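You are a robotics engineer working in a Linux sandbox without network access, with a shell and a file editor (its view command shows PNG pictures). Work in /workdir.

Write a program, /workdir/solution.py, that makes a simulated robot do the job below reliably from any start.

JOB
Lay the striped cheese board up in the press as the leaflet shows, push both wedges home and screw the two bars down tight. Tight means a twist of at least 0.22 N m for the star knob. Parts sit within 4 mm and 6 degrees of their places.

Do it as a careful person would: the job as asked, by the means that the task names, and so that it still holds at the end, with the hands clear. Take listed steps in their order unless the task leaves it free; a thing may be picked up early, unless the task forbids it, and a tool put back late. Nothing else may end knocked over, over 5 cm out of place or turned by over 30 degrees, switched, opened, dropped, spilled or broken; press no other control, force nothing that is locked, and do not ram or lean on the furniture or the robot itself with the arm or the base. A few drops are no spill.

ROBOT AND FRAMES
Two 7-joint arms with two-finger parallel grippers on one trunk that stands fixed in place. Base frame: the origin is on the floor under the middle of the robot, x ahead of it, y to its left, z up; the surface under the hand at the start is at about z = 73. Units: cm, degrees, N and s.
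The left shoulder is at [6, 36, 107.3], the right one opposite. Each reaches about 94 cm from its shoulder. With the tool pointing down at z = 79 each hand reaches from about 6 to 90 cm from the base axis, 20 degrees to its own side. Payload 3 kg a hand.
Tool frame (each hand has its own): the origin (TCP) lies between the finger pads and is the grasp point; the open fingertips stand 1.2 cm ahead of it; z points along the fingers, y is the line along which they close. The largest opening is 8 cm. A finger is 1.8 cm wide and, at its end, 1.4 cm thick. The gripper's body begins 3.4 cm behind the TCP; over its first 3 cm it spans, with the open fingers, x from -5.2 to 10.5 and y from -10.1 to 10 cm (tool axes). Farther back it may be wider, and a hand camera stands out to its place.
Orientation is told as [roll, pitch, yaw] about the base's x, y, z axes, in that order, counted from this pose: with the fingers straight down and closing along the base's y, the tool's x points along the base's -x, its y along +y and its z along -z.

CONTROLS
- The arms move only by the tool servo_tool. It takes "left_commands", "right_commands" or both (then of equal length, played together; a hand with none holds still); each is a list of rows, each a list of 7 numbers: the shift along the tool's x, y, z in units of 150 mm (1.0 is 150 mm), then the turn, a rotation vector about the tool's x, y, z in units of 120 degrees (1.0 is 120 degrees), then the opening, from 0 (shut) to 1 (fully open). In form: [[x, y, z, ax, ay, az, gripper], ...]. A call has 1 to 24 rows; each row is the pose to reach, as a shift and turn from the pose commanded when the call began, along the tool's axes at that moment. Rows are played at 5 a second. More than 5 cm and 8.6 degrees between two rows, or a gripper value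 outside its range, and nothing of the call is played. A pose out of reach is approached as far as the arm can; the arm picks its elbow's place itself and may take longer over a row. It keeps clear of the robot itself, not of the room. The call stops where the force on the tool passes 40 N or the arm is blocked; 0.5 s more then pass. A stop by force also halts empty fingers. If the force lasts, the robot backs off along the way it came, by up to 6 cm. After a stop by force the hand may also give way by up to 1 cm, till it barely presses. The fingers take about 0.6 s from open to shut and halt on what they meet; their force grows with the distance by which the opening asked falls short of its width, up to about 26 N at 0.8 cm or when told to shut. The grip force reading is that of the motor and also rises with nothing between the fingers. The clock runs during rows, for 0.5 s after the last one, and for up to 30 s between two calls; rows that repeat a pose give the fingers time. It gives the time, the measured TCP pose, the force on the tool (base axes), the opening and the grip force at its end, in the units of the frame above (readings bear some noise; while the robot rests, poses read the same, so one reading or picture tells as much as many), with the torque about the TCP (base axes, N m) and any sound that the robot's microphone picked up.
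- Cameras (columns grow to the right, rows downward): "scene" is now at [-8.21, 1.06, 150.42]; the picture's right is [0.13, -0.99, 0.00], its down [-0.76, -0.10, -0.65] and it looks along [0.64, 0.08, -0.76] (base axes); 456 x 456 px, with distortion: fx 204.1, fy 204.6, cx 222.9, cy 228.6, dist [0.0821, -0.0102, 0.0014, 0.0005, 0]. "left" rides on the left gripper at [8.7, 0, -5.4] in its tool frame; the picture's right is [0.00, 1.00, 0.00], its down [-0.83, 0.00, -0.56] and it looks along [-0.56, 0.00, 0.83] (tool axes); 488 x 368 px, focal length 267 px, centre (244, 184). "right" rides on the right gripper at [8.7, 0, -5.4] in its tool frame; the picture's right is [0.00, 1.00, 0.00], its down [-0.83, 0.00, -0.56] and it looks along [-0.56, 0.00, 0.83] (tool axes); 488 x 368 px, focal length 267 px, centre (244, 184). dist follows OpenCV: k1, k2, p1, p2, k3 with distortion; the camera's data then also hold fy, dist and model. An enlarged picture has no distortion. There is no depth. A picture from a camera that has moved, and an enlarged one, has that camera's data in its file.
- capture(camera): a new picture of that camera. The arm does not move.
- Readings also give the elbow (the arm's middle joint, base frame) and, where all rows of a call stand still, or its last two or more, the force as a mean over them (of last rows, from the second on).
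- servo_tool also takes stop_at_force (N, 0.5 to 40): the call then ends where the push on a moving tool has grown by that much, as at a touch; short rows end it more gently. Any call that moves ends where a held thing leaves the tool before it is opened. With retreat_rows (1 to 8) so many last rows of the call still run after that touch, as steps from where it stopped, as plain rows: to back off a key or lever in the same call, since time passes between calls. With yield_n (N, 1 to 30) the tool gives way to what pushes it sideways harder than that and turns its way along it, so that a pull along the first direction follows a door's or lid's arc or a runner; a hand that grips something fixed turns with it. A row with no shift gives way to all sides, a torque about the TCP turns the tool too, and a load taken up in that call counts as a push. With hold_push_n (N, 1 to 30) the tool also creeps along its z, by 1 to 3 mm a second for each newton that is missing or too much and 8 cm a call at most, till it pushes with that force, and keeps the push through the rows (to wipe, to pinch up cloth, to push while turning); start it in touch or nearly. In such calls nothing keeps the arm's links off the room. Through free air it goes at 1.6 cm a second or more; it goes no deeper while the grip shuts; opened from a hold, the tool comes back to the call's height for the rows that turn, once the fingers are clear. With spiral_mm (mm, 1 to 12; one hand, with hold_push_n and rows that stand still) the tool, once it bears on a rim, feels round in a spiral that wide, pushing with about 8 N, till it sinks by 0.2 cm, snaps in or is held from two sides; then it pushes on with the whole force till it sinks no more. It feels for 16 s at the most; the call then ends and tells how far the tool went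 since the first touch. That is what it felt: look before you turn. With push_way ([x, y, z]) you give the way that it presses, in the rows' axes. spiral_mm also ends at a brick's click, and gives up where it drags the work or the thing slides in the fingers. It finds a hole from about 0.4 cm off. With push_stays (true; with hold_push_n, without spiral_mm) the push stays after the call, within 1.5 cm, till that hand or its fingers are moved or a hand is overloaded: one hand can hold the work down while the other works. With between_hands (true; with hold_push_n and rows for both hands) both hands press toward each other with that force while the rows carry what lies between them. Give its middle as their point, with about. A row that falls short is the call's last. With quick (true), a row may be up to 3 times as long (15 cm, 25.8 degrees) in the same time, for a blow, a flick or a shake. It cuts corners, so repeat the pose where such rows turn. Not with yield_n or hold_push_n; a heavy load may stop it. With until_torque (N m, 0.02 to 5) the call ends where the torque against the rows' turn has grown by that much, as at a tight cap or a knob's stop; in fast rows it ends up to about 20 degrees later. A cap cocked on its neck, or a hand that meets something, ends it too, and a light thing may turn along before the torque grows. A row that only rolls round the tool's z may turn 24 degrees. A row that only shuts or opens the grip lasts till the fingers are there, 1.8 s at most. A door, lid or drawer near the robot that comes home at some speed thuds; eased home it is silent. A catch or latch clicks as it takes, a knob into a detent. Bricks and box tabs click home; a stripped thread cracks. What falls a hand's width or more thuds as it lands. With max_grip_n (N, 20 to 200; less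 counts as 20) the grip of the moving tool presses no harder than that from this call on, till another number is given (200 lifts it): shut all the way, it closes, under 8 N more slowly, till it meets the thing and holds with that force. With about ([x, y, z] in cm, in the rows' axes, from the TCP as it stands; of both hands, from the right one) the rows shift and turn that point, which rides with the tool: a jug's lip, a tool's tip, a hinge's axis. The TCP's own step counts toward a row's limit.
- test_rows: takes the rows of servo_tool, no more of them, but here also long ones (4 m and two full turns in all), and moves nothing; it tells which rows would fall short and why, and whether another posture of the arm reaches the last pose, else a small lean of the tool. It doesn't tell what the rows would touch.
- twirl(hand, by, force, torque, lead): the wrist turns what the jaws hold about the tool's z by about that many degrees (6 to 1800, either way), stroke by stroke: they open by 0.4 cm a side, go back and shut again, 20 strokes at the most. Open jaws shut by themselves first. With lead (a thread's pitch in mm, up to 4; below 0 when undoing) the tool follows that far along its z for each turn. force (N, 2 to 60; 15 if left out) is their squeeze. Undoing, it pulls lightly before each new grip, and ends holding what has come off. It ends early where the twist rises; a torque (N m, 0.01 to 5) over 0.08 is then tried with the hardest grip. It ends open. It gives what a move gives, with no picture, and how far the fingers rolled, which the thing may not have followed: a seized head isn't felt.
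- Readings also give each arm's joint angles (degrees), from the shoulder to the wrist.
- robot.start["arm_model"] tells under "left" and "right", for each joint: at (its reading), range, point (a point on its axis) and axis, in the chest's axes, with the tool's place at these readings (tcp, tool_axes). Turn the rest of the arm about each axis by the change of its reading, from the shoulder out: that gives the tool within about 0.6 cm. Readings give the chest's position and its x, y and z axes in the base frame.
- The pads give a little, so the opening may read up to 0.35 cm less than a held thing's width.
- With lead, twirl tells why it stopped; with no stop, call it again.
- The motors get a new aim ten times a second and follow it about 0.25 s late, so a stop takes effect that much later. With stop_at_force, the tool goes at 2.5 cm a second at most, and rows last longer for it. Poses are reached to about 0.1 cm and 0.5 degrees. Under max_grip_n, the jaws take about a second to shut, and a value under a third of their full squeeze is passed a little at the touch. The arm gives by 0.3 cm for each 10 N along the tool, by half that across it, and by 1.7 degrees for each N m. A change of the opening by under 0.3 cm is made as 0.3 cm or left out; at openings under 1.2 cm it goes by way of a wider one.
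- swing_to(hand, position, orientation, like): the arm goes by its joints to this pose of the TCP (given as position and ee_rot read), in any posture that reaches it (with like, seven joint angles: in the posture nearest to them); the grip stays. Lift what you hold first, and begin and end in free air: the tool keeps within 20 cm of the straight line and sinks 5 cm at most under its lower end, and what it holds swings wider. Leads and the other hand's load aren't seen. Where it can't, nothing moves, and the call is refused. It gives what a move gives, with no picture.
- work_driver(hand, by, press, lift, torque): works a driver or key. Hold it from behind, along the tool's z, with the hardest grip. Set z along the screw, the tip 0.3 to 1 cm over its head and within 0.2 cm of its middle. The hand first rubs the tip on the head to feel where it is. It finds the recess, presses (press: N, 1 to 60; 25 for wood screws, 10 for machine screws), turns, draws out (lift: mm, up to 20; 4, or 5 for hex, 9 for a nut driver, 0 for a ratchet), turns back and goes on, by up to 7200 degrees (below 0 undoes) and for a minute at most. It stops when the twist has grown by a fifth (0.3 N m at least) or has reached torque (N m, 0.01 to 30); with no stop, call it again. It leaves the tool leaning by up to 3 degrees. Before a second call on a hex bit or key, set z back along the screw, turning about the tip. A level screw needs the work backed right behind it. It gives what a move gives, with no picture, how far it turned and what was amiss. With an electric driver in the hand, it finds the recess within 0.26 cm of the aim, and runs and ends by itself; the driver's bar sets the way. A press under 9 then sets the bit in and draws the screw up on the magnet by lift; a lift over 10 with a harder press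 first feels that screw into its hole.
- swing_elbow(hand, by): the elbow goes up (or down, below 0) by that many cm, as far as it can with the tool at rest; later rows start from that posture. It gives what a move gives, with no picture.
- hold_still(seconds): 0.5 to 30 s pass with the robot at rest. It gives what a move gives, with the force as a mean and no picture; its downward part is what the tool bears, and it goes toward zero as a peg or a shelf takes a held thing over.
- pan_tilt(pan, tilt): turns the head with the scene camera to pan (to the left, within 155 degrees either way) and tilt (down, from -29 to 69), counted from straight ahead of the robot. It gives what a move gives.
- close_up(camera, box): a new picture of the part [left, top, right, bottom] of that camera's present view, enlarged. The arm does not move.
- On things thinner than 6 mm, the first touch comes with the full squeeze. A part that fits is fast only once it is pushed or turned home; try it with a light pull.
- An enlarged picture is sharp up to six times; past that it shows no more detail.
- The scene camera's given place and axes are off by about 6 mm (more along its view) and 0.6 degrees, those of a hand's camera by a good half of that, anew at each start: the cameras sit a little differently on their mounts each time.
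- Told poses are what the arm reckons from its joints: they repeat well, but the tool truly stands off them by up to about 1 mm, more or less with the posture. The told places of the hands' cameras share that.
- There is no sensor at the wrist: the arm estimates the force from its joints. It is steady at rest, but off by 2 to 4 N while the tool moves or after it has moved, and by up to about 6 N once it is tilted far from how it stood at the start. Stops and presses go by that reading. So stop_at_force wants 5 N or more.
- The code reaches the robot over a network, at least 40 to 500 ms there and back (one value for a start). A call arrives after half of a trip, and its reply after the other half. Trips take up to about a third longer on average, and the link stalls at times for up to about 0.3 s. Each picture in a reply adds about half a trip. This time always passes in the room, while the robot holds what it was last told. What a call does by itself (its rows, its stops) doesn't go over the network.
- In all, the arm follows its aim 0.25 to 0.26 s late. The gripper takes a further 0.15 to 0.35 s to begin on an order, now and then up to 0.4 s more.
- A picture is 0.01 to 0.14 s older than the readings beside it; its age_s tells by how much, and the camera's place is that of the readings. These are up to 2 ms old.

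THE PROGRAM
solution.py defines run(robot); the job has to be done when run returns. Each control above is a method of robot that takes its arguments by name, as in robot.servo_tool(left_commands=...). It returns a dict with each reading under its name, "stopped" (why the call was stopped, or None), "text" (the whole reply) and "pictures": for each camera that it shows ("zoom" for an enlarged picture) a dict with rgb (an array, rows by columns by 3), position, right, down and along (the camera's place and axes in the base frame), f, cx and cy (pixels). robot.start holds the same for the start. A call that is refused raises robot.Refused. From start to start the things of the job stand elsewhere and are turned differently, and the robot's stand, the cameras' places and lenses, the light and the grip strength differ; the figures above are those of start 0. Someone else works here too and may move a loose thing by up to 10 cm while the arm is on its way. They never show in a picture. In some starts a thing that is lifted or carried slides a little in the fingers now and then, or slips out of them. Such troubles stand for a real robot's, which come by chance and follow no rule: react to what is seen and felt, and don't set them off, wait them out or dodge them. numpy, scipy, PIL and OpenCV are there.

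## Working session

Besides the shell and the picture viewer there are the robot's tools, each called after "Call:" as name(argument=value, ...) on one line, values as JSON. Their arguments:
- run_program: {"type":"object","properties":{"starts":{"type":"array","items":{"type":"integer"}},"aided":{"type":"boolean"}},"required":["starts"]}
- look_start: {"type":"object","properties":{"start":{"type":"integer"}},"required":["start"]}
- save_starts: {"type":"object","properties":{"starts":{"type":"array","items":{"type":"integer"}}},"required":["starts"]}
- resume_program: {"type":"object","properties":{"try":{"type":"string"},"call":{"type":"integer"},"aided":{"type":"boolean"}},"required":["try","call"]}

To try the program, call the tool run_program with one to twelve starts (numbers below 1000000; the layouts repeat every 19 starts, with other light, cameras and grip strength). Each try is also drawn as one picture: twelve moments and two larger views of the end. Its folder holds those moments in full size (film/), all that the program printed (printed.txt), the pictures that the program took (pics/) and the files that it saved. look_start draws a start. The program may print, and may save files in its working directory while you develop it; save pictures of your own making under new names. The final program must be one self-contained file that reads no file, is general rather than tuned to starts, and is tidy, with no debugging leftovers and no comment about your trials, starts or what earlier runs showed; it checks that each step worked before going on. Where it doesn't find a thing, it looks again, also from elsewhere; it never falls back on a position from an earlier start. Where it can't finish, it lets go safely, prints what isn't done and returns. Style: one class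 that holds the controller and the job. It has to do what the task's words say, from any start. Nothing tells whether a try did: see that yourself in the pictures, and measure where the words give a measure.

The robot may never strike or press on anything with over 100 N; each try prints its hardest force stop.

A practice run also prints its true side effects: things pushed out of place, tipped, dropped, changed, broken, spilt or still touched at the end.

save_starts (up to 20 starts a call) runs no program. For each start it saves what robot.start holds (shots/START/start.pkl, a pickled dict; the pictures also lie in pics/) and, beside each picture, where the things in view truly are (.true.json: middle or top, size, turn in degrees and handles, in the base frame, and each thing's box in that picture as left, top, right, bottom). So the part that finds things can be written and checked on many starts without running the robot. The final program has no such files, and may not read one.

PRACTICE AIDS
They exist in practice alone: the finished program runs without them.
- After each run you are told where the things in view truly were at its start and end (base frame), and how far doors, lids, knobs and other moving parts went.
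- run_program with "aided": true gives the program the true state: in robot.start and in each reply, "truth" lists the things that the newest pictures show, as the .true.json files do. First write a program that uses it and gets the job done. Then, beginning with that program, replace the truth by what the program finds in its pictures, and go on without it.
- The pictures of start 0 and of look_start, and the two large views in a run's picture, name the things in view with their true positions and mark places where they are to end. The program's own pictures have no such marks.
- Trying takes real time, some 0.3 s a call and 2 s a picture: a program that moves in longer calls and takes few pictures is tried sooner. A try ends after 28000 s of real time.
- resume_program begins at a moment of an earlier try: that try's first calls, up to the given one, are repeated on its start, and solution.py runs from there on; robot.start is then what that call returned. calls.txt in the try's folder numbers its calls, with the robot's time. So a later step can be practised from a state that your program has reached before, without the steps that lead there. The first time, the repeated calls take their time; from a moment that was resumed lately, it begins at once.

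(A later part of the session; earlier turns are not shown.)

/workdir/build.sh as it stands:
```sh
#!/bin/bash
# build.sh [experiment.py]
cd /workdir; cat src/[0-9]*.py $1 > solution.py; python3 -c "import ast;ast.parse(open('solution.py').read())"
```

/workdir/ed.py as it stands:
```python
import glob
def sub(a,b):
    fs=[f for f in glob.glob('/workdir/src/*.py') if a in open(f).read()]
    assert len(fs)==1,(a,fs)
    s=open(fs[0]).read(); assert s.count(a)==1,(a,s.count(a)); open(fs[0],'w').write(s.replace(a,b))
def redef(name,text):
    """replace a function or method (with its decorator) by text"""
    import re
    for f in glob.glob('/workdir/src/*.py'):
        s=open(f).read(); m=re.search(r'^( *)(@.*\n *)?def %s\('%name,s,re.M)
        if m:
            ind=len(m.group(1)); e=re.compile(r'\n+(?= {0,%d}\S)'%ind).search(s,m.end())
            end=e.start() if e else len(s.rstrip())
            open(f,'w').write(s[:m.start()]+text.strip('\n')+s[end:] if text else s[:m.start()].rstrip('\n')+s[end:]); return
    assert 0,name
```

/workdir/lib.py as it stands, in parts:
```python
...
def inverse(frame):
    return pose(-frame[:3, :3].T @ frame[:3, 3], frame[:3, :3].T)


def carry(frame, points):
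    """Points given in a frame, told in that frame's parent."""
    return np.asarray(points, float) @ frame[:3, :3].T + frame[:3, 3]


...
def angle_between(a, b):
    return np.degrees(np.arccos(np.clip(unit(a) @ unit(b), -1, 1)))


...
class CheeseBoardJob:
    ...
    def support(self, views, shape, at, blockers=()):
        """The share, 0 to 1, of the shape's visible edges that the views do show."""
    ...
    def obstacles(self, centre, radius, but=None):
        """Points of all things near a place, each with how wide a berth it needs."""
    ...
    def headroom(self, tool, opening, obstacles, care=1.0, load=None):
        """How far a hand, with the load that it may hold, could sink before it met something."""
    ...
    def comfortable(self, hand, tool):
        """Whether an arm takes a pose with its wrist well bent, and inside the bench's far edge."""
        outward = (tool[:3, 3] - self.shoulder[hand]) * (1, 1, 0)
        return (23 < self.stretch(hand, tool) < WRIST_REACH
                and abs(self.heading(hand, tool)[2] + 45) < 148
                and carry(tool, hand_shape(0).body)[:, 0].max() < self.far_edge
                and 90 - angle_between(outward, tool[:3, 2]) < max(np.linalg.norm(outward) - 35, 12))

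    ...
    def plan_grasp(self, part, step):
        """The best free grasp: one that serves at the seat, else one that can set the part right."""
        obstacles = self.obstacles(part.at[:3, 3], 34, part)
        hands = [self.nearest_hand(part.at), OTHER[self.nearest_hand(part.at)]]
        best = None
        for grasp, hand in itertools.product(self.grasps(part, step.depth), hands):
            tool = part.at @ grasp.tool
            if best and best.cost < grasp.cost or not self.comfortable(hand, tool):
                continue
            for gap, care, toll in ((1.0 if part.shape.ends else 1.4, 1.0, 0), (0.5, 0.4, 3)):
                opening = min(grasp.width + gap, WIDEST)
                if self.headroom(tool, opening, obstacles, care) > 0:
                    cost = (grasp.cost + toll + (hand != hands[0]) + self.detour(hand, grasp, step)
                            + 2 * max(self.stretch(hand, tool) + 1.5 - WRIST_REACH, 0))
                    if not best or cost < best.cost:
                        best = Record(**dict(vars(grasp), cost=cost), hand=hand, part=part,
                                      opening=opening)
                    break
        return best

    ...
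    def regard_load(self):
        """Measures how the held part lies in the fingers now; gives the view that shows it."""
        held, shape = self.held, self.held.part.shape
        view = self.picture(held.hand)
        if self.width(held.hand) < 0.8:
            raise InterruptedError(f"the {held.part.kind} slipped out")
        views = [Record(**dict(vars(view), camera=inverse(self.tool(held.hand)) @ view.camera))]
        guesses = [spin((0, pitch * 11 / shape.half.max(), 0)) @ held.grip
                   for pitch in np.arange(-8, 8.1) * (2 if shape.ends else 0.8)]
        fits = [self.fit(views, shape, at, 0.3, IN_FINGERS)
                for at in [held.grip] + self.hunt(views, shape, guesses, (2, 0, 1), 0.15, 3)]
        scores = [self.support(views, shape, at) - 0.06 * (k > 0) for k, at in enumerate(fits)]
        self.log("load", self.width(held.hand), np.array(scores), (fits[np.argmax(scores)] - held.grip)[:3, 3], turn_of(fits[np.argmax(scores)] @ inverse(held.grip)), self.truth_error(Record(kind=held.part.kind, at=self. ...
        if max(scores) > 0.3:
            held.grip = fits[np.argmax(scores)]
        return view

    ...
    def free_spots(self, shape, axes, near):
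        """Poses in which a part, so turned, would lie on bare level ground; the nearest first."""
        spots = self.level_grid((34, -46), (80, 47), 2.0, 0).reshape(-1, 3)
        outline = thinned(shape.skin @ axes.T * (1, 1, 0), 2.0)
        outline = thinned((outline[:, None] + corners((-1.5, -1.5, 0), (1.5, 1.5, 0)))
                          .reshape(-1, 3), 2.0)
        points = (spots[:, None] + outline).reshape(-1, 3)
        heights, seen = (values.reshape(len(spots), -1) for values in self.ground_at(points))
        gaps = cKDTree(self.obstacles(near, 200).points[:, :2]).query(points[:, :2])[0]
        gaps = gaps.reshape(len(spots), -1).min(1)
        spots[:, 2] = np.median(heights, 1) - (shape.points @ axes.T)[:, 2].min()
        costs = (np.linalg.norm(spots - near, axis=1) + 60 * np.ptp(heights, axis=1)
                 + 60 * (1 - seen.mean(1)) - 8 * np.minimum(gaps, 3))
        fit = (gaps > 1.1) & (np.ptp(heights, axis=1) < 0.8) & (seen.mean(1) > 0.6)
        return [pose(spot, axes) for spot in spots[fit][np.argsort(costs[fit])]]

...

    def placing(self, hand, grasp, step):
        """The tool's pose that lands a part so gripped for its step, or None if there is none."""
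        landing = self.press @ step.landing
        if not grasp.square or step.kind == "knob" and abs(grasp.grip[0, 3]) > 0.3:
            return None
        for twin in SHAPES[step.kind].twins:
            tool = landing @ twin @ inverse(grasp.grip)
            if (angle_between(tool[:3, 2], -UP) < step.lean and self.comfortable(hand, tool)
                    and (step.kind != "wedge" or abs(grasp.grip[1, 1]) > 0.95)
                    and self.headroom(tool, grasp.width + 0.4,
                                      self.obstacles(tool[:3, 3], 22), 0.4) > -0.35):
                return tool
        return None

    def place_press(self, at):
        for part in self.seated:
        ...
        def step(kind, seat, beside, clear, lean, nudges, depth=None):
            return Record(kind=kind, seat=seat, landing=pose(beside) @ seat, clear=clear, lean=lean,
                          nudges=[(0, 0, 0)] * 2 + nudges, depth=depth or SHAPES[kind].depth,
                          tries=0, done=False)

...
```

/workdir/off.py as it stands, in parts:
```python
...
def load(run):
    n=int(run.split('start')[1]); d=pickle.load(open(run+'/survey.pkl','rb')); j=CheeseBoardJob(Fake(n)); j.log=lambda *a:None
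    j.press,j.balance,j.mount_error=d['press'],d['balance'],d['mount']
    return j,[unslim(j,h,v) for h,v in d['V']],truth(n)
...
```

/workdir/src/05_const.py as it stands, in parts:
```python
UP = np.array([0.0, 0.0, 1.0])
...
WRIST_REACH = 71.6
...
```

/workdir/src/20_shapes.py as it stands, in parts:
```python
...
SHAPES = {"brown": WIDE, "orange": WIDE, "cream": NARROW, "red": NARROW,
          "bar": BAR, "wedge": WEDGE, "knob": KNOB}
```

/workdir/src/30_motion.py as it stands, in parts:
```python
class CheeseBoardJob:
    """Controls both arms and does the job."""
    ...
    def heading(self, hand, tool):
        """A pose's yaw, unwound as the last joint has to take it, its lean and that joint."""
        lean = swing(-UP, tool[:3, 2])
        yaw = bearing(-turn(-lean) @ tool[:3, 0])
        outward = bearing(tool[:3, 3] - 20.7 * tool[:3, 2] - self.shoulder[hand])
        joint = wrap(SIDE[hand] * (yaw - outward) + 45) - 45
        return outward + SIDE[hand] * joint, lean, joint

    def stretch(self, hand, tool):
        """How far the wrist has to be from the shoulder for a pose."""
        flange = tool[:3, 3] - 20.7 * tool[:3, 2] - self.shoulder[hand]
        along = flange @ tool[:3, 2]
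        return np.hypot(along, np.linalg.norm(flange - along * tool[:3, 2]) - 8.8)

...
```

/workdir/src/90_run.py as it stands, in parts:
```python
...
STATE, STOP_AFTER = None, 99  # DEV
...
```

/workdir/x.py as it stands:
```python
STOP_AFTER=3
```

Call:
run_program(starts=[3], aided=true)

```text
start 3: the program ran to its end; ended at 513 s after 302 calls; force stops 0; side effects: none; picture: runs/017_start3/film.png
truly, at the start (base frame, cm): brown hardwood strip middle [68.5, 18.8, 75.3], turned -91.0 degrees; cream hardwood strip middle [44.2, -16.6, 74.1], turned -4.0 degrees; red hardwood strip middle [69.1, 28.0, 75.3], turned -90.0 degrees; cream hardwood strip middle [68.5, 23.4, 75.3], turned -91.0 degrees; orange hardwood strip middle [68.8, -16.4, 75.3], turned -89.0 degrees; brown hardwood strip middle [69.1, -30.2, 75.3], turned -90.0 degrees; orange hardwood strip middle [68.5, 37.2, 75.3], turned -91.0 degrees; cream hardwood strip middle [68.8, -21.0, 75.3], turned -89.0 degrees; red hardwood strip middle [69.1, -34.8, 75.3], turned -90.0 degrees; cream hardwood strip middle [68.5, 41.8, 75.3], turned -91.0 degrees; brown hardwood strip middle [68.8, 32.6, 75.3], turned -89.0 degrees; oak wedge middle [81.1, -25.3, 76.5], turned 112.0 degrees; oak wedge middle [84.0, -38.4, 76.5], turned -79.0 degrees; clamping bar middle [53.0, 31.2, 75.4], turned -90.0 degrees; clamping bar middle [53.0, -28.8, 75.4], turned -90.0 degrees; star knob middle [93.7, 40.3, 75.3], turned -53.0 degrees
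truly, at the end (base frame, cm): brown hardwood strip middle [68.5, 18.8, 75.3], turned -91.0 degrees; cream hardwood strip middle [44.2, -16.6, 74.1], turned -4.0 degrees; red hardwood strip middle [66.3, 8.1, 78.0], turned 90.0 degrees; cream hardwood strip middle [66.2, 9.5, 78.0], turned -90.0 degrees; orange hardwood strip middle [68.8, -16.4, 75.3], turned -89.0 degrees; brown hardwood strip middle [69.1, -30.2, 75.3], turned -90.0 degrees; cream hardwood strip middle [68.8, -21.0, 75.3], turned -89.0 degrees; red hardwood strip middle [69.1, -34.8, 75.3], turned -90.0 degrees; brown hardwood strip middle [66.3, 11.3, 78.0], turned -90.0 degrees; oak wedge middle [81.1, -25.3, 76.5], turned 112.0 degrees; oak wedge middle [84.0, -38.4, 76.5], turned -79.0 degrees; clamping bar middle [53.0, 31.2, 75.4], turned -90.0 degrees; clamping bar middle [53.0, -28.8, 75.4], turned -90.0 degrees; star knob middle [93.7, 40.3, 75.3], turned -53.0 degrees; star knob middle [89.8, 31.7, 75.3], turned 99.0 degrees; star knob middle [69.1, -42.4, 75.3], turned -112.0 degrees
```

```bash
cd /workdir; cat runs/017_start3/printed.txt; cut -c1-190 runs/017_start3/log.txt | grep -v found
```

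```text
84 calibrated left 18 [66.41  1.25 76.98] 0.06 [ 0.37 -0.2   0.16] [ 0.03  0.23 -0.18] 0.76
168 calibrated right 20 [66.39  1.29 77.  ] 0.0 [-0.23  0.1   0.11] [-0.03 -0.25 -0.12] 0.77
175 CHECKPOINT 0 call 126
175 STEP brown [ 0.  10.1  1.1]
211 inspected brown [68.87 32.68 75.38] [-1.   -0.01  0.  ] [ 0.   -0.01  1.  ] 0.61 ERR [0.07 0.08 0.08] yaw -89.0 tilt 0
215 last look left [ 0.03 -0.02 -0.  ] 0.62 cost 0.0 rot [0.1, 0.0, 0.5] grip [-4.5   0.    0.62]
223 closed 2.16 2.2 [-0.01 -0.02 -0.01]
224 load 2.16 [0.5  0.4  0.35 0.44] [-0.04  0.    0.  ] [ 0.   -0.46 -0.  ] ERR [0.1  0.03 0.09] yaw -89.0 tilt 0
228 load 2.16 [0.68 0.59 0.61 0.57] [ 0.03 -0.    0.  ] [ 0.   -0.31 -0.03] ERR [ 0.14 -0.04  0.1 ] yaw -90.0 tilt 0
228 aim left [-0.   -0.05  0.  ] -0.01 0.47
236 down -0.07 [ 0.01 -0.03] [0.8 1.5 1.5] and): the force on the tool changed by as muc
236 load 2.16 [0.47 0.62 0.41 0.46] [ 0.62 -0.   -2.32] [  0.   -16.21   0.02] ERR [-0.49  0.04  2.38] yaw -90.0 tilt 0
238 put aside [36.   46.   76.08] [-0.19  0.    0.98] (np.float64(-0.02221200221988795), array([ 0.  ,  5.99, -0.  ]))
259 inspected brown [36.26 46.09 75.76] [-0.98 -0.01 -0.19] [-0.19  0.    0.98] 0.19 ERR [-0.04  0.09  1.66] yaw -90.0 tilt 0
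259 searching brown left 0
335 inspected brown [36.37 46.06 74.11] [ 1. -0.  0.] [-0. -1. -0.] 0.66 ERR [0.07 0.06 0.01] yaw -90.0 tilt 0
338 last look left [ 0.05 -0.02  0.  ] 0.54 cost 0.76 rot [0.0, -0.4, 0.0] grip [-3.    0.    0.62]
346 closed 2.16 2.2 [-0.   -0.03  0.  ]
348 load 2.16 [0.68 0.62 0.59 0.55] [ 0.01 -0.01 -0.  ] [ 0.    0.36 -0.06] ERR [ 0.09  0.02 -0.03] yaw -90.0 tilt 0
353 load 2.16 [0.63 0.57 0.57 0.53] [ 0.02 -0.01  0.01] [-0.   -0.39 -0.07] ERR [ 0.1  -0.07  0.06] yaw -90.0 tilt 0
353 aim left [ 0.03 -0.03  0.  ] 0.05 0.56
360 down -0.09 [ 0.04 -0.03] [0.6 0.7 0.8] and): the force on the tool changed by as muc
360 load 2.16 [0.52 0.13 0.35 0.46] [-0.03  0.    0.  ] [ 0.    0.32 -0.  ] ERR [ 0.08 -0.    0.02] yaw -90.0 tilt 0
377 pushed left [-0.02  0.03 -0.04] [ 0.5 -0.9  0.2] False
386 press left [66.39  1.23 77.  ] 0.06 0.69
386 confirm brown [ 0.02 -0.01  0.08] [2.16 0.18 0.16] 0.55 ERR [0.08 0.03 0.1 ] yaw -90.0 tilt 0
386 CHECKPOINT 1 call 233
386 STEP cream [0.  8.3 1.1]
393 inspected cream [68.61 23.46 75.41] [ 1.   -0.01 -0.  ] [-0.  0. -1.] 0.69 ERR [0.11 0.06 0.11] yaw -91.0 tilt 0
396 last look left [-0.03 -0.03  0.  ] 0.74 cost 0.0 rot [-0.1, 0.1, -0.6] grip [-4.5   0.    0.62]
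404 closed 1.32 1.4 [ 0.05 -0.02  0.03]
406 load 1.32 [0.73 0.51 0.65 0.58] [-0.04  0.01  0.  ] [-0.   -0.54  0.07] ERR [0.07 0.02 0.08] yaw -91.0 tilt 0
409 load 1.32 [0.7  0.59 0.65 0.52] [-0.02 -0.01 -0.  ] [-0.    0.45 -0.03] ERR [ 0.17 -0.    0.11] yaw -90.0 tilt 0
409 aim left [ 0.02 -0.02  0.  ] -0.05 0.52
417 down 0.03 [-0.08 -0.06] [1.7 0.8 2.6] and): the force on the tool changed by as muc
417 load 1.32 [0.71 0.47 0.65 0.61] [ 0.   -0.01  0.  ] [ 0.    0.21 -0.05] ERR [0.13 0.06 0.12] yaw -90.0 tilt 0
434 pushed left [-0.05  0.01  0.  ] [ 1.7 -2.   1.7] False
442 press left [66.39  1.24 77.  ] 0.07 0.66
442 confirm cream [-0.09  0.02  0.05] [1.49 0.11 0.02] 0.76 ERR [0.18 0.04 0.1 ] yaw -90.0 tilt 0
442 CHECKPOINT 2 call 266
442 STEP red [0.  6.9 1.1]
449 inspected red [69.18 28.06 75.38] [ 1.  0. -0.] [ 0.   -0.01  1.  ] 0.74 ERR [0.08 0.06 0.08] yaw -90.0 tilt 0
458 last look left [-0.05 -0.    0.  ] 0.63 cost 0.0 rot [-0.4, 0.3, -179.8] grip [-4.5   0.    0.62]
466 closed 1.32 1.4 [-0.01 -0.01 -0.02]
467 load 1.32 [0.72 0.64 0.46 0.63] [-0.07  0.02 -0.  ] [ 0.   -0.19  0.11] ERR [-0.07  0.07  0.07] yaw -90.0 tilt 0
475 load 1.32 [0.67 0.46 0.62 0.57] [-0.05 -0.03  0.  ] [-0.   -0.06 -0.13] ERR [0.17 0.08 0.17] yaw 90.0 tilt 1
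475 aim left [ 0.02 -0.03  0.  ] -0.08 0.55
482 down -0.0 [ 0.06 -0.  ] [1.  0.6 2.5] and): the force on the tool changed by as muc
482 load 1.32 [0.64 0.58 0.58 0.57] [ 0.03 -0.01 -0.  ] [-0.    0.25 -0.02] ERR [ 0.16 -0.02  0.13] yaw 90.0 tilt 0
499 pushed left [-0.02  0.03  0.1 ] [ 0.9 -1.7  1. ] False
508 press left [66.41  1.26 77.  ] 0.04 0.68
508 confirm red [-0.06  0.    0.02] [ 0.94 -0.03 -0.08] 0.7 ERR [0.1  0.06 0.1 ] yaw 90.0 tilt 0
508 CHECKPOINT 3 call 301
```

```bash
cd /workdir && ls runs/017_start3/pics | grep png | sed -n 60,100p | tr '\n' ' '; cat mont.py; python3 mont.py 4 1 $(ls runs/017_start3/pics/*.png | sed -n 65,72p)
```

```text
138_right.png 140_right.png 143_right.png 145_right.png 147_right.png 150_right.png 154_zoom.png 156_zoom.png 158_left.png 166_left.png 168_left.png 174_left.png 183_zoom.png 185_zoom.png 190_left.png 192_left.png 194_left.png 196_left.png 198_left.png 201_left.png 203_left.png 205_left.png 207_left.png 209_left.png 211_left.png 213_left.png 216_left.png 218_left.png 220_left.png 222_left.png 224_left.png 226_left.png 228_left.png 231_left.png 233_left.png 236_zoom.png 238_zoom.png 240_left.png 247_left.png 250_left.png 255_left.png import sys
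from PIL import Image
# mont.py cols scale files...
cols=int(sys.argv[1]); sc=float(sys.argv[2]); ims=[Image.open(f).convert('RGB') for f in sys.argv[3:]]
ims=[m.resize((int(m.width*sc),int(m.height*sc)),Image.LANCZOS) for m in ims]
w=max(m.width for m in ims);h=max(m.height for m in ims)
W=Image.new('RGB',(w*cols,h*((len(ims)+cols-1)//cols)))
for i,m in enumerate(ims): W.paste(m,(i%cols*w,i//cols*h))
W.save('m.png')
```

View /workdir/m.png

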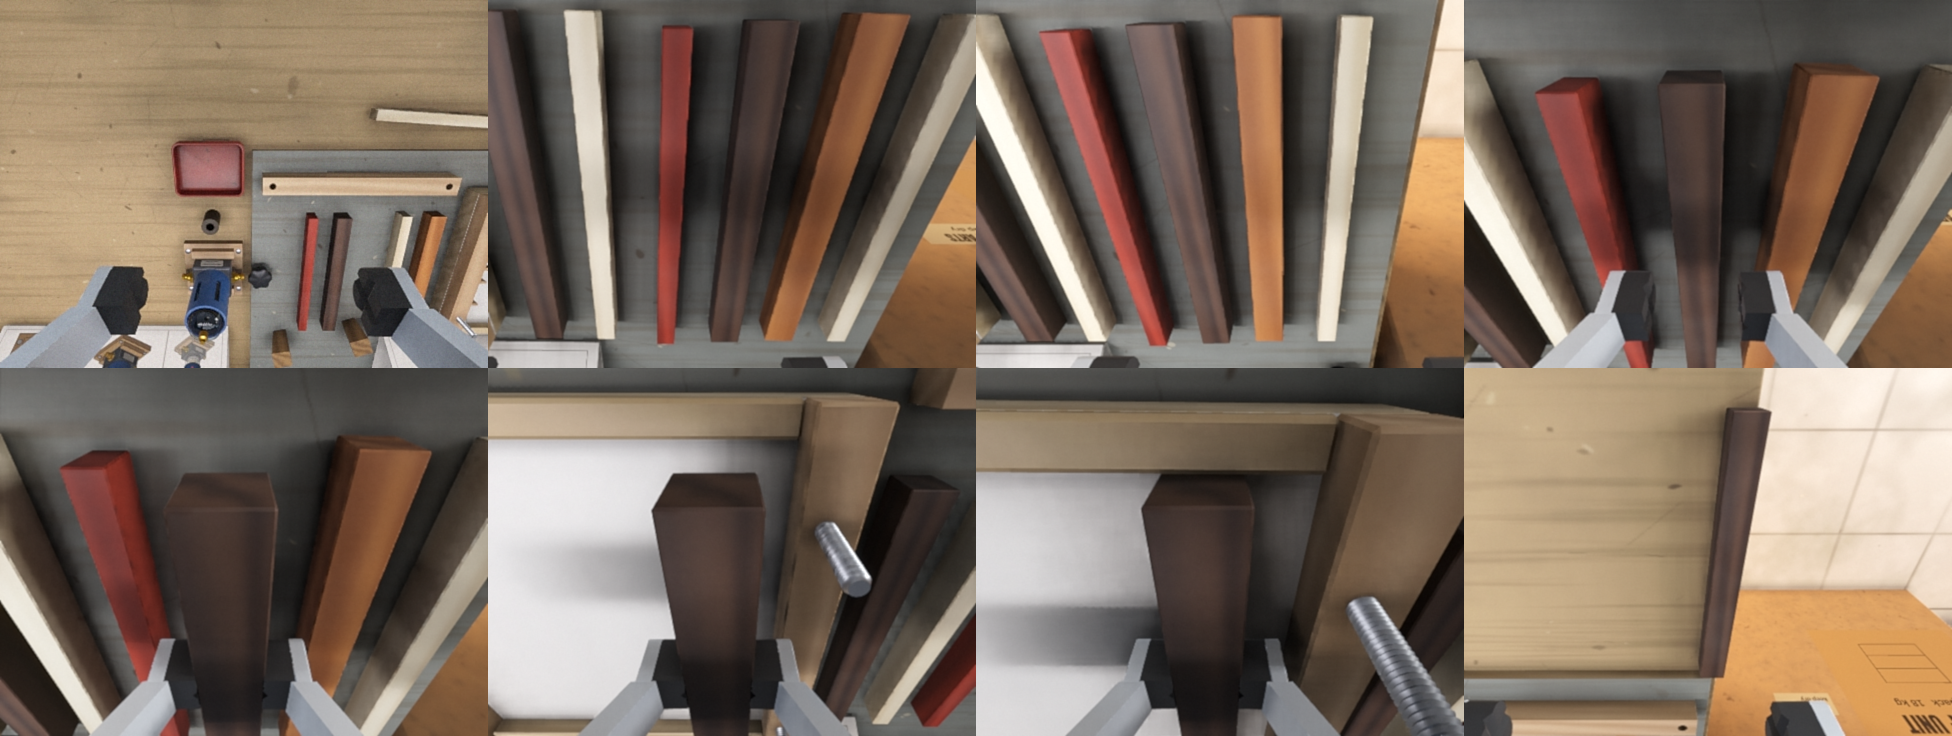

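```bash
cd /workdir && python3 - <<'E'
from ed import *
sub('''        scores = [self.support(views, shape, at) - 0.06 * (k > 0) for k, at in enumerate(fits)]
''','''        slides = [np.abs(carry(at, shape.points) - carry(held.grip, shape.points)).max()
                  for at in fits]
        scores = [self.support(views, shape, at) - 0.12 * np.sqrt(slide)
                  for at, slide in zip(fits, slides)]
''')
sub("        if max(scores) > 0.3:\n            held.grip","        if max(scores) > 0.25:\n            held.grip")
redef('placing','''
    def placing(self, hand, grasp, step):
        """The tool's pose that lands a part so gripped for its step, or None if there is none."""
        if (not grasp.square or step.kind == "knob" and abs(grasp.grip[0, 3]) > 0.3
                or step.kind == "wedge" and abs(grasp.grip[1, 1]) < 0.95):
            return None
        tools = [self.press @ step.landing @ twin @ inverse(grasp.grip)
                 for twin in SHAPES[step.kind].twins]
        tools = [tool for tool in tools if angle_between(tool[:3, 2], -UP) < step.lean]
        for tool in sorted(tools, key=lambda tool: abs(self.heading(hand, tool)[2] + 20)):
            if self.comfortable(hand, tool) and self.headroom(
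                    tool, grasp.width + 0.4, self.obstacles(tool[:3, 3], 22), 0.4) > -0.35:
                return tool
        return None
''')
sub('''        fit = (gaps > 1.1) & (np.ptp(heights, axis=1) < 0.8) & (seen.mean(1) > 0.6)
''','''        low, high = np.percentile(self.ground[:, :2], (1, 99), axis=0)
        inside = ((points[:, :2] > low) & (points[:, :2] < high - 3)).reshape(len(spots), -1).all(1)
        fit = inside & (gaps > 1.1) & (np.ptp(heights, axis=1) < 0.8) & (seen.mean(1) > 0.6)
''')
sub('''                            + 2 * max(self.stretch(hand, tool) + 1.5 - WRIST_REACH, 0))''','''                            + 2 * max(self.stretch(hand, tool) + 1.5 - WRIST_REACH, 0)
                            + abs(self.heading(hand, tool)[2] + 20) / 400)''')
E
./build.sh
```

```text
(no output)
```

Call:
run_program(starts=[3,4,5,7,8,16], aided=true)

```text
start 3: the program ran to its end; ended at 1081 s after 712 calls; force stops 0; side effects: none; picture: runs/018_start3/film.png
truly, at the start (base frame, cm): brown hardwood strip middle [68.5, 18.8, 75.3], turned -91.0 degrees; cream hardwood strip middle [44.2, -16.6, 74.1], turned -4.0 degrees; red hardwood strip middle [69.1, 28.0, 75.3], turned -90.0 degrees; cream hardwood strip middle [68.5, 23.4, 75.3], turned -91.0 degrees; orange hardwood strip middle [68.8, -16.4, 75.3], turned -89.0 degrees; brown hardwood strip middle [69.1, -30.2, 75.3], turned -90.0 degrees; orange hardwood strip middle [68.5, 37.2, 75.3], turned -91.0 degrees; cream hardwood strip middle [68.8, -21.0, 75.3], turned -89.0 degrees; red hardwood strip middle [69.1, -34.8, 75.3], turned -90.0 degrees; cream hardwood strip middle [68.5, 41.8, 75.3], turned -91.0 degrees; brown hardwood strip middle [68.8, 32.6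, 75.3], turned -89.0 degrees; oak wedge middle [81.1, -25.3, 76.5], turned 112.0 degrees; oak wedge middle [84.0, -38.4, 76.5], turned -79.0 degrees; clamping bar middle [53.0, 31.2, 75.4], turned -90.0 degrees; clamping bar middle [53.0, -28.8, 75.4], turned -90.0 degrees; star knob middle [93.7, 40.3, 75.3], turned -53.0 degrees
truly, at the end (base frame, cm): brown hardwood strip middle [66.3, -6.5, 78.0], turned -14.0 degrees; cream hardwood strip middle [66.3, -4.1, 78.0], turned -90.0 degrees; red hardwood strip middle [66.3, 8.1, 78.0], turned -90.0 degrees; cream hardwood strip middle [66.3, 9.5, 78.0], turned -90.0 degrees; orange hardwood strip middle [66.3, 0.5, 78.0], turned -90.0 degrees; brown hardwood strip middle [66.3, 2.7, 78.0], turned -90.0 degrees; orange hardwood strip middle [66.2, 4.9, 78.0], turned -90.0 degrees; cream hardwood strip middle [66.2, 6.7, 78.0], turned -90.0 degrees; red hardwood strip middle [66.3, -2.7, 78.0], turned -90.0 degrees; cream hardwood strip middle [66.3, -1.3, 78.0], turned -90.0 degrees; brown hardwood strip middle [66.3, 11.3, 78.0], turned -90.0 degrees; oak wedge middle [81.1, -25.3, 76.5], turned 112.0 degrees; oak wedge middle [84.0, -38.4, 76.5], turned -79.0 degrees; clamping bar middle [53.0, 31.2, 75.4], turned -90.0 degrees; clamping bar middle [53.0, -28.8, 75.4], turned -90.0 degrees; star knob middle [93.7, 40.3, 75.3], turned -53.0 degrees
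Stopped: a brown will not go to its place. Not in place: {'brown': 1, 'wedge': 2, 'bar': 2, 'knob': 4}

start 4: the program crashed; ended at 879 s after 581 calls; force stops 0; side effects: press wedge2 is still touched; picture: runs/018_start4/film.png
truly, at the start (base frame, cm): brown hardwood strip middle [68.5, 13.8, 75.3], turned -91.0 degrees; cream hardwood strip middle [68.8, -30.6, 75.3], turned -89.0 degrees; red hardwood strip middle [69.1, 23.0, 75.3], turned -90.0 degrees; cream hardwood strip middle [68.5, 18.4, 75.3], turned -91.0 degrees; orange hardwood strip middle [45.7, -23.9, 74.1], turned 4.0 degrees; brown hardwood strip middle [69.1, -35.2, 75.3], turned -90.0 degrees; orange hardwood strip middle [68.5, 32.2, 75.3], turned -91.0 degrees; cream hardwood strip middle [68.8, -26.0, 75.3], turned -89.0 degrees; red hardwood strip middle [78.0, -41.4, 75.3], turned 95.0 degrees; cream hardwood strip middle [68.5, 36.8, 75.3], turned -91.0 degrees; brown hardwood strip middle [68.8, 27.6, 75.3], turned -89.0 degrees; oak wedge middle [81.9, -48.4, 76.5], turned -123.0 degrees; oak wedge middle [92.6, -29.8, 76.5], turned 34.0 degrees; clamping bar middle [51.7, 24.9, 75.4], turned -102.0 degrees; clamping bar middle [53.0, -33.8, 75.4], turned -90.0 degrees; star knob middle [90.6, 29.9, 75.3], turned -96.0 degrees
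truly, at the end (base frame, cm): brown hardwood strip middle [66.3, -10.9, 78.0], turned -90.0 degrees; cream hardwood strip middle [66.3, -6.3, 78.0], turned -90.0 degrees; red hardwood strip middle [66.2, 3.1, 78.0], turned -90.0 degrees; cream hardwood strip middle [66.3, 4.5, 78.0], turned -90.0 degrees; orange hardwood strip middle [66.3, -4.5, 78.0], turned -90.0 degrees; brown hardwood strip middle [66.4, -2.3, 78.0], turned -90.0 degrees; orange hardwood strip middle [66.4, -0.1, 78.0], turned -90.0 degrees; cream hardwood strip middle [66.4, 1.7, 78.0], turned -90.0 degrees; red hardwood strip middle [66.3, -7.7, 78.0], turned -90.0 degrees; cream hardwood strip middle [66.3, -9.1, 78.0], turned -90.0 degrees; brown hardwood strip middle [66.3, 6.3, 78.0], turned -90.0 degrees; oak wedge middle [69.6, -13.6, 79.2], turned -89.0 degrees; oak wedge middle [65.4, -33.1, 87.2], turned -71.0 degrees; clamping bar middle [51.7, 24.9, 75.4], turned -102.0 degrees; clamping bar middle [53.0, -33.8, 75.4], turned -90.0 degrees; star knob middle [90.6, 29.9, 75.3], turned -96.0 degrees
Stopped: row 1 steps farther than a row can; nothing moved. Not in place: {'wedge': 1, 'bar': 2, 'knob': 4}
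Traceback (most recent call last):
  File "solution.py", line 1738, in run
    CheeseBoardJob(robot).run()
    ~~~~~~~~~~~~~~~~~~~~~~~~~^^
  File "solution.py", line 1697, in run
    self.clear_hands()
    ~~~~~~~~~~~~~~~~^^
  File "solution.py", line 1680, in clear_hands
    self.touch(hand, raised(self.tool(hand), BENCH - self.tool(hand)[2, 3]), 6, 0.5)
    ~~~~~~~~~~^^^^^^^^^^^^^^^^^^^^^^^^^^^^^^^^^^^^^^^^^^^^^^^^^^^^^^^^^^^^^^^^^^^^^^
  File "solution.py", line 1125, in touch
    return not self.move(hand, goal, step, stop_at_force=force)
               ~~~~~~~~~^^^^^^^^^^^^^^^^^^^^^^^^^^^^^^^^^^^^^^^
  File "solution.py", line 427, in move
    return self.play(hand, self.line(hand, self.tool(hand), goal, step), **options)
           ~~~~~~~~~^^^^^^^^^^^^^^^^^^^^^^^^^^^^^^^^^^^^^^^^^^^^^^^^^^^^^^^^^^^^^^^
  File "solution.py", line 421, in play
    self.reading = self.robot.servo_tool(**{hand + "_commands": rows}, **options)
                   ~~~~~~~~~~~~~~~~~~~~~^^^^^^^^^^^^^^^^^^^^^^^^^^^^^^^^^^^^^^^^^
  File "solution.py", line 1729, in call
    reply = getattr(self.robot, name)(**options); self.calls += 1  # DEV
Refused: row 1 steps farther than a row can; nothing moved

start 5: the program ran to its end; ended at 1028 s after 614 calls; force stops 0; side effects: none; picture: runs/018_start5/film.png
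truly, at the start (base frame, cm): brown hardwood strip middle [68.5, 23.8, 75.3], turned -91.0 degrees; cream hardwood strip middle [68.8, -20.6, 75.3], turned -89.0 degrees; red hardwood strip middle [69.1, 33.0, 75.3], turned -90.0 degrees; cream hardwood strip middle [43.1, 36.6, 74.1], turned 169.0 degrees; orange hardwood strip middle [68.8, -11.4, 75.3], turned -89.0 degrees; brown hardwood strip middle [69.1, -25.2, 75.3], turned -90.0 degrees; orange hardwood strip middle [68.5, 42.2, 75.3], turned -91.0 degrees; cream hardwood strip middle [68.8, -16.0, 75.3], turned -89.0 degrees; red hardwood strip middle [69.1, -29.8, 75.3], turned -90.0 degrees; cream hardwood strip middle [72.0, 50.8, 75.3], turned -89.0 degrees; brown hardwood strip middle [68.8, 37.6, 75.3], turned -89.0 degrees; oak wedge middle [93.8, -26.0, 76.5], turned 54.0 degrees; oak wedge middle [85.4, -37.0, 76.5], turned -139.0 degrees; clamping bar middle [53.0, 36.2, 75.4], turned -90.0 degrees; clamping bar middle [53.0, -23.8, 75.4], turned -90.0 degrees; star knob middle [94.4, 32.9, 75.3], turned -26.0 degrees
truly, at the end (base frame, cm): brown hardwood strip middle [66.2, -0.9, 78.0], turned -90.0 degrees; cream hardwood strip middle [66.3, 3.7, 78.0], turned -90.0 degrees; red hardwood strip middle [66.2, 13.1, 78.0], turned -90.0 degrees; cream hardwood strip middle [66.2, 0.9, 78.0], turned 90.0 degrees; orange hardwood strip middle [66.3, 5.5, 78.0], turned -90.0 degrees; brown hardwood strip middle [66.2, 7.7, 78.0], turned -90.0 degrees; orange hardwood strip middle [66.3, 9.9, 78.0], turned -90.0 degrees; cream hardwood strip middle [66.3, 14.5, 78.0], turned -90.0 degrees; red hardwood strip middle [66.3, 2.3, 78.0], turned -90.0 degrees; cream hardwood strip middle [66.2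, 11.7, 78.0], turned -90.0 degrees; brown hardwood strip middle [66.4, 16.3, 78.0], turned -90.0 degrees; oak wedge middle [93.5, -26.3, 76.5], turned 37.0 degrees; oak wedge middle [69.6, -3.6, 79.2], turned -88.0 degrees; clamping bar middle [53.0, 36.2, 75.4], turned -90.0 degrees; clamping bar middle [53.0, -23.8, 75.4], turned -90.0 degrees; star knob middle [94.4, 32.9, 75.3], turned -26.0 degrees
Trying again: the brown is not where it was
Stopped: there is no room to put a wedge down. Not in place: {'wedge': 1, 'bar': 2, 'knob': 4}

start 7: the program ran to its end; ended at 1352 s after 760 calls; force stops 0; side effects: none; picture: runs/018_start7/film.png
truly, at the start (base frame, cm): brown hardwood strip middle [68.5, 23.8, 75.3], turned -91.0 degrees; cream hardwood strip middle [76.5, -22.9, 75.3], turned -90.0 degrees; red hardwood strip middle [69.1, 33.0, 75.3], turned -90.0 degrees; cream hardwood strip middle [68.5, 28.4, 75.3], turned -91.0 degrees; orange hardwood strip middle [68.8, -11.4, 75.3], turned -89.0 degrees; brown hardwood strip middle [74.4, -35.9, 75.3], turned -92.0 degrees; orange hardwood strip middle [68.5, 42.2, 75.3], turned -91.0 degrees; cream hardwood strip middle [68.8, -16.0, 75.3], turned -89.0 degrees; red hardwood strip middle [69.1, -29.8, 75.3], turned -90.0 degrees; cream hardwood strip middle [68.5, 46.8, 75.3], turned -91.0 degrees; brown hardwood strip middle [68.8, 37.6, 75.3], turned -89.0 degrees; oak wedge middle [85.5, -29.8, 76.5], turned -83.0 degrees; oak wedge middle [92.7, -27.0, 76.5], turned -60.0 degrees; clamping bar middle [53.0, 36.2, 75.4], turned -90.0 degrees; clamping bar middle [44.1, -23.5, 75.1], turned -136.0 degrees; star knob middle [90.3, 36.5, 75.3], turned 14.0 degrees
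truly, at the end (base frame, cm): brown hardwood strip middle [66.2, 7.7, 78.0], turned -90.0 degrees; cream hardwood strip middle [66.4, 0.9, 78.0], turned -90.0 degrees; red hardwood strip middle [66.3, 13.1, 78.0], turned -90.0 degrees; cream hardwood strip middle [66.3, 14.5, 78.0], turned -90.0 degrees; orange hardwood strip middle [66.3, 5.5, 78.0], turned -90.0 degrees; brown hardwood strip middle [66.3, -0.9, 78.0], turned 90.0 degrees; orange hardwood strip middle [66.2, 9.9, 78.0], turned -90.0 degrees; cream hardwood strip middle [66.4, 11.7, 78.0], turned -90.0 degrees; red hardwood strip middle [66.4, 2.3, 78.0], turned -90.0 degrees; cream hardwood strip middle [66.4, 3.7, 78.0], turned -90.0 degrees; brown hardwood strip middle [66.3, 16.3, 78.0], turned -90.0 degrees; oak wedge middle [40.0, 20.0, 74.8], turned -73.0 degrees; oak wedge middle [93.2, -26.7, 76.5], turned -66.0 degrees; clamping bar middle [53.0, 36.2, 75.4], turned -90.0 degrees; clamping bar middle [44.1, -23.5, 75.1], turned -136.0 degrees; star knob middle [90.3, 36.5, 75.3], turned 14.0 degrees
Trying again: the orange is not where it was
Trying again: stopped in row 7 (right hand): the held thing left the tool; the commanded pose is now the measured one
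Trying again: the wedge is not where it was
Trying again: the wedge is not where it was
Trying again: the wedge is not where it was
Trying again: the fingers find no room round the wedge
Stopped: a wedge lies where no hand can get at it. Not in place: {'wedge': 2, 'bar': 2, 'knob': 4}

start 8: the program ran to its end; ended at 1988 s after 1268 calls; force stops 0; side effects: none; picture: runs/018_start8/film.png
truly, at the start (base frame, cm): brown hardwood strip middle [45.7, 26.4, 74.1], turned -2.0 degrees; cream hardwood strip middle [68.8, -20.6, 75.3], turned -89.0 degrees; red hardwood strip middle [69.1, 33.0, 75.3], turned -90.0 degrees; cream hardwood strip middle [68.5, 28.4, 75.3], turned -91.0 degrees; orange hardwood strip middle [68.8, -11.4, 75.3], turned -89.0 degrees; brown hardwood strip middle [67.1, -29.6, 75.3], turned -87.0 degrees; orange hardwood strip middle [68.5, 42.2, 75.3], turned -91.0 degrees; cream hardwood strip middle [68.8, -16.0, 75.3], turned -89.0 degrees; red hardwood strip middle [44.4, -15.6, 74.1], turned 5.0 degrees; cream hardwood strip middle [68.5, 46.8, 75.3], turned -91.0 degrees; brown hardwood strip middle [68.8, 37.6, 75.3], turned -89.0 degrees; oak wedge middle [83.4, -36.7, 76.5], turned 69.0 degrees; oak wedge middle [84.2, -23.2, 76.5], turned -80.0 degrees; clamping bar middle [53.0, 36.2, 75.4], turned -90.0 degrees; clamping bar middle [53.0, -23.8, 75.4], turned -90.0 degrees; star knob middle [91.2, 43.9, 75.3], turned -86.0 degrees
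truly, at the end (base frame, cm): brown hardwood strip middle [45.7, 26.4, 74.1], turned -2.0 degrees; cream hardwood strip middle [66.2, 3.8, 78.0], turned 90.0 degrees; red hardwood strip middle [66.3, 13.1, 78.0], turned -90.0 degrees; cream hardwood strip middle [66.3, 14.5, 78.0], turned -90.0 degrees; orange hardwood strip middle [66.3, 5.6, 78.0], turned -90.0 degrees; brown hardwood strip middle [66.3, 7.8, 78.0], turned -90.0 degrees; orange hardwood strip middle [66.3, 9.9, 78.0], turned -90.0 degrees; cream hardwood strip middle [66.2, 11.7, 78.0], turned -90.0 degrees; red hardwood strip middle [66.4, 2.4, 78.0], turned -90.0 degrees; cream hardwood strip middle [66.2, -0.9, 78.0], turned -90.0 degrees; brown hardwood strip middle [66.3, 16.3, 78.0], turned -90.0 degrees; oak wedge middle [83.4, -36.7, 76.5], turned 69.0 degrees; oak wedge middle [84.2, -23.2, 76.5], turned -80.0 degrees; clamping bar middle [53.0, 36.2, 75.4], turned -90.0 degrees; clamping bar middle [53.0, -23.8, 75.4], turned -90.0 degrees; star knob middle [91.2, 43.9, 75.3], turned -86.0 degrees
Trying again: stopped in row 5 (right hand): the held thing left the tool; the commanded pose is now the measured one
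Stopped: a cream will not go to its place. Not in place: {'cream': 1, 'brown': 1, 'wedge': 2, 'bar': 2, 'knob': 4}

start 16: the program ran to its end; ended at 3233 s after 1649 calls; force stops 3, the hardest at 46 N; side effects: none; picture: runs/018_start16/film.png
truly, at the start (base frame, cm): brown hardwood strip middle [68.5, 23.8, 75.3], turned -91.0 degrees; cream hardwood strip middle [68.8, -20.6, 75.3], turned -89.0 degrees; red hardwood strip middle [69.1, 33.0, 75.3], turned -90.0 degrees; cream hardwood strip middle [68.5, 28.4, 75.3], turned -91.0 degrees; orange hardwood strip middle [68.8, -11.4, 75.3], turned -89.0 degrees; brown hardwood strip middle [69.1, -25.2, 75.3], turned -90.0 degrees; orange hardwood strip middle [68.5, 42.2, 75.3], turned -91.0 degrees; cream hardwood strip middle [68.8, -16.0, 75.3], turned -89.0 degrees; red hardwood strip middle [69.1, -29.8, 75.3], turned -90.0 degrees; cream hardwood strip middle [68.5, 46.8, 75.3], turned -91.0 degrees; brown hardwood strip middle [68.8, 37.6, 75.3], turned -89.0 degrees; oak wedge middle [84.5, -24.7, 76.5], turned 91.0 degrees; oak wedge middle [79.5, -33.9, 76.5], turned 98.0 degrees; clamping bar middle [49.3, 27.7, 75.4], turned -84.0 degrees; clamping bar middle [47.0, -9.3, 75.1], turned -106.0 degrees; star knob middle [84.3, 46.2, 75.3], turned -90.0 degrees
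truly, at the end (base frame, cm): brown hardwood strip middle [66.0, -1.5, 78.0], turned -89.0 degrees; cream hardwood strip middle [65.9, 3.0, 78.0], turned -89.0 degrees; red hardwood strip middle [65.7, 12.4, 78.0], turned -89.0 degrees; cream hardwood strip middle [65.7, 13.8, 78.0], turned -89.0 degrees; orange hardwood strip middle [65.9, 4.8, 78.0], turned -89.0 degrees; brown hardwood strip middle [65.8, 7.0, 78.0], turned -89.0 degrees; orange hardwood strip middle [65.7, 9.2, 78.0], turned -89.0 degrees; cream hardwood strip middle [65.7, 11.0, 78.0], turned -89.0 degrees; red hardwood strip middle [65.9, 1.6, 78.0], turned -89.0 degrees; cream hardwood strip middle [66.0, 0.2, 78.0], turned -89.0 degrees; brown hardwood strip middle [65.8, 15.6, 78.0], turned -89.0 degrees; oak wedge middle [62.8, -4.4, 79.2], turned -89.0 degrees; oak wedge middle [69.3, -4.3, 79.2], turned -89.0 degrees; clamping bar middle [74.2, 5.5, 80.4], turned -89.0 degrees; clamping bar middle [57.7, 5.3, 80.5], turned -89.0 degrees; star knob middle [73.9, 17.8, 83.0], turned 121.0 degrees
Trying again: the knob is not where it was
Trying again: the knob is not where it was
Trying again: stopped in row 6 (left hand): the held thing left the tool; the commanded pose is now the measured one
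Stopped: a knob will not go to its place. Not in place: {'knob': 2}
```

```bash
cd /workdir
f(){ grep -v found runs/018_start$1/log.txt | awk "/CHECKPOINT $2 /{p=1} p" | head -$3 | cut -c1-170; }; echo S3; f 3 10 22;  echo S8; f 8 9 26
```

```text
S3
797 CHECKPOINT 10 call 460
797 STEP brown [ 0.  -7.1  1.1]
809 inspected brown [68.54 18.86 75.35] [ 1.   -0.01 -0.  ] [-0.01 -1.   -0.01] 0.61 ERR [0.04 0.06 0.05] yaw -91.0 tilt 0
812 last look left [ 0.01 -0.01 -0.  ] 0.51 cost 3.11 rot [0.2, 0.1, -0.3] grip [-4.5   0.    1.57]
820 closed 2.13 2.2 [ 0.02 -0.01 -0.03]
822 load 2.13 [0.56 0.08 0.53 0.29] [-0.09 -0.02  0.  ] [-0.   -0.48 -0.09] ERR [0.07 0.06 0.1 ] yaw -91.0 tilt 0
826 load 2.13 [0.66 0.61 0.54 0.66] [0.05 0.   0.  ] [0.   0.56 0.  ] ERR [ 0.07  0.07 -0.04] yaw -90.0 tilt 0
826 aim left [-0.02  0.04 -0.  ] 0.01 0.62
833 down 3.8 [0.33 1.12] [1.1 1.6 2. ] None
833 load 2.13 [0.69 0.69 0.6  0.6 ] [-0.01  0.01  0.01] [0.   0.01 0.03] ERR [ 0.06  0.05 -0.05] yaw -89.0 tilt 0
836 load 2.13 [0.7  0.7  0.46 0.6 ] [-0.01  0.01  0.01] [ 0.   -0.02 -0.01] ERR [ 0.05  0.05 -0.06] yaw -89.0 tilt 0
836 aim left [ 0.02 -0.01 -0.  ] 0.09 0.61
842 down 2.5 [0.1  1.02] [ 0.5  1.8 -1.4] None
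842 load 2.13 [0.7  0.69 0.57 0.51] [-0.07 -0.   -0.  ] [ 0.   -0.43 -0.05] ERR [0.13 0.02 0.  ] yaw -89.0 tilt 1
845 load 2.13 [0.71 0.67 0.65 0.56] [0.04 0.02 0.01] [0.   0.29 0.05] ERR [ 0.12  0.02 -0.03] yaw -89.0 tilt 1
845 aim left [-0.02  0.01 -0.  ] 0.16 0.61
850 down 2.63 [-0.16  0.81] [-0.2  0.7  0.5] None
850 load 2.13 [0.7  0.7  0.62 0.62] [-0.02 -0.02  0.  ] [ 0.   -0.5  -0.08] ERR [ 0.14  0.08 -0.06] yaw -89.0 tilt 1
853 load 2.13 [0.74 0.65 0.68 0.58] [-0.01 -0.01 -0.  ] [ 0.   -0.09 -0.02] ERR [ 0.15  0.06 -0.06] yaw -89.0 tilt 1
853 aim left [ 0.03 -0.01 -0.  ] 0.21 0.62
859 down 2.76 [-0.05  0.87] [1.4 2.  0.5] None
859 load 2.13 [0.73 0.73 0.68 0.56] [ 0.01  0.01 -0.  ] [ 0.   -0.03  0.03] ERR [ 0.12  0.06 -0.02] yaw -89.0 tilt 1
S8
835 CHECKPOINT 9 call 560
835 STEP cream [ 0.  -5.3  1.1]
845 inspected cream [68.48 46.93 75.39] [-1.    0.01  0.  ] [ 0.   -0.01  1.  ] 0.74 ERR [-0.02  0.13  0.09] yaw -91.0 tilt 0
848 last look left [-0.01 -0.03 -0.  ] 0.64 cost 0.02 rot [0.0, 0.3, -0.8] grip [-4.5   0.    0.62]
854 closed 1.34 1.4 [ 0.01 -0.04  0.  ]
856 load 1.34 [0.73 0.64 0.67 0.48] [-0.02  0.02  0.  ] [ 0.   -0.63  0.11] ERR [0.08 0.12 0.08] yaw -91.0 tilt 0
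860 load 1.34 [0.7  0.55 0.66 0.45] [-0.04  0.   -0.01] [-0.    0.01  0.02] ERR [0.12 0.07 0.05] yaw -90.0 tilt 0
860 aim left [ 0.02  0.03 -0.  ] 0.12 0.5
866 down 0.04 [-0.02  0.03] [ 0.2 -1.2 -2.3] and): the force on the tool changed by as muc
866 load 1.34 [0.7  0.67 0.53 0.54] [-0.03 -0.02 -0.01] [-0.   -0.27 -0.09] ERR [0.1  0.01 0.07] yaw -90.0 tilt 0
880 pushed left [-0.33  0.84  3.14] [ 0.3 -1.3 -0.6] False
887 press left [66.33  6.34 76.9 ] 0.24 0.68
887 confirm cream [0.02 1.42 0.05] [ 0.24 -0.01 -0.15] 0.25 ERR [ 0.15  1.94 -0.  ] yaw -90.0 tilt 0
887 searching cream left 0
970 inspected cream [66.16 -0.9  78.02] [-1. -0.  0.] [ 0. -0.  1.] 0.41 ERR [-0.04 -0.    0.02] yaw -90.0 tilt 0
970 searching cream right 0
1048 inspected cream [66.2  -0.9  77.97] [1.   0.   0.01] [ 0.01  0.   -1.  ] 0.37 ERR [ 0.   -0.   -0.03] yaw -90.0 tilt 0
1048 searching cream right 0
1127 inspected cream [66.19 -0.92 77.99] [1.   0.   0.01] [ 0.01  0.   -1.  ] 0.39 ERR [-0.01 -0.02 -0.01] yaw -90.0 tilt 0
1127 searching cream right 0
1207 inspected cream [66.1 -0.9 78. ] [1. 0. 0.] [ 0.  0. -1.] 0.37 ERR [-0.1  0.  -0. ] yaw -90.0 tilt 0
1207 searching cream right 0
1277 inspected cream [65.96 -0.9  77.94] [ 1.  0. -0.] [-0.  0. -1.] 0.34 ERR [-0.24  0.   -0.06] yaw -90.0 tilt 0
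1277 searching cream right 0
1356 inspected cream [66.17 -0.89 77.97] [1. 0. 0.] [-0. -0.  1.] 0.35 ERR [-0.03  0.01 -0.03] yaw -90.0 tilt 0
1356 searching cream right 0
```

```bash
cd /workdir && awk '$2>822 && $2<834' runs/018_start3/calls.txt; python3 - <<'E'
import pickle
s=pickle.load(open('/workdir/shots/3/start.pkl','rb'))
for h in('left','right'):
    print(h, s['arm_model'][h])
E
cat > x.py <<'E'
def run(robot):
    np.set_printoptions(precision=2,suppress=True,linewidth=200)
    j=CheeseBoardJob(robot); print(robot.start['text'][:1500])
    T=j.tool('left'); print(robot.test_rows(left_commands=[[0,0,.25,0,0,0,0]])['text'])
E
./build.sh x.py
```

```text
474 822.2 s capture
475 825.5 s servo_tool
476 825.9 s capture
477 827.2 s servo_tool
478 828.2 s servo_tool
479 829.3 s servo_tool
480 831.0 s servo_tool
481 832.1 s servo_tool
482 833.1 s servo_tool
483 833.5 s capture
left {'at': [14.79, -2.25, 5.99, 121.66, 0.28, 60.53, 20.69], 'range': [[-164.0, 164.0], [-99.0, 99.0], [-164.0, 164.0], [6.0, 174.0], [-164.0, 164.0], [-33.0, 179.0], [-209.0, 119.0]], 'point': [[6.0, 36.0, 0.0], [6.0, 36.0, 0.0], [4.8, 36.32, 31.58], [12.51, 33.39, 31.9], [47.59, 20.14, 20.22], [47.59, 20.14, 20.22], [55.83, 17.03, 9.53]], 'axis': [[0.0, 0.0, -1.0], [0.2552, 0.9669, 0.0], [0.038, -0.01, -0.9992], [0.3547, 0.935, 0.0041], [-0.8151, 0.3071, 0.4912], [0.3524, 0.9358, -0.0002], [-0.0007, 0.0005, 1.0]], 'slides': [False, False, False, False, False, False, False], 'tcp': [55.84, 17.02, -0.47], 'tool_axes': [[-1.0, -0.001, -0.0007], [-0.001, 1.0, -0.0005], [0.0007, -0.0005, -1.0]]}
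right {'at': [6.23, -27.05, 6.23, 141.43, 3.04, 65.49, 10.43], 'range': [[-164.0, 164.0], [-99.0, 99.0], [-164.0, 164.0], [6.0, 174.0], [-164.0, 164.0], [-33.0, 179.0], [-209.0, 119.0]], 'point': [[6.0, -36.0, 0.0], [6.0, -36.0, 0.0], [-8.29, -37.56, 28.14], [-1.12, -35.88, 31.87], [36.51, -28.45, 23.45], [36.51, -28.45, 23.45], [45.17, -26.86, 12.76]], 'axis': [[0.0, 0.0, 1.0], [-0.1084, 0.9941, 0.0], [-0.4522, -0.0493, 0.8906], [-0.2039, 0.9778, -0.0493], [0.8949, 0.1657, -0.4145], [-0.1825, 0.9832, -0.0011], [0.0006, -0.001, -1.0]], 'slides': [False, False, False, False, False, False, False], 'tcp': [45.18, -26.87, 2.76], 'tool_axes': [[-1.0, -0.0016, -0.0006], [-0.0016, 1.0, -0.001], [0.0006, -0.001, -1.0]]}
```

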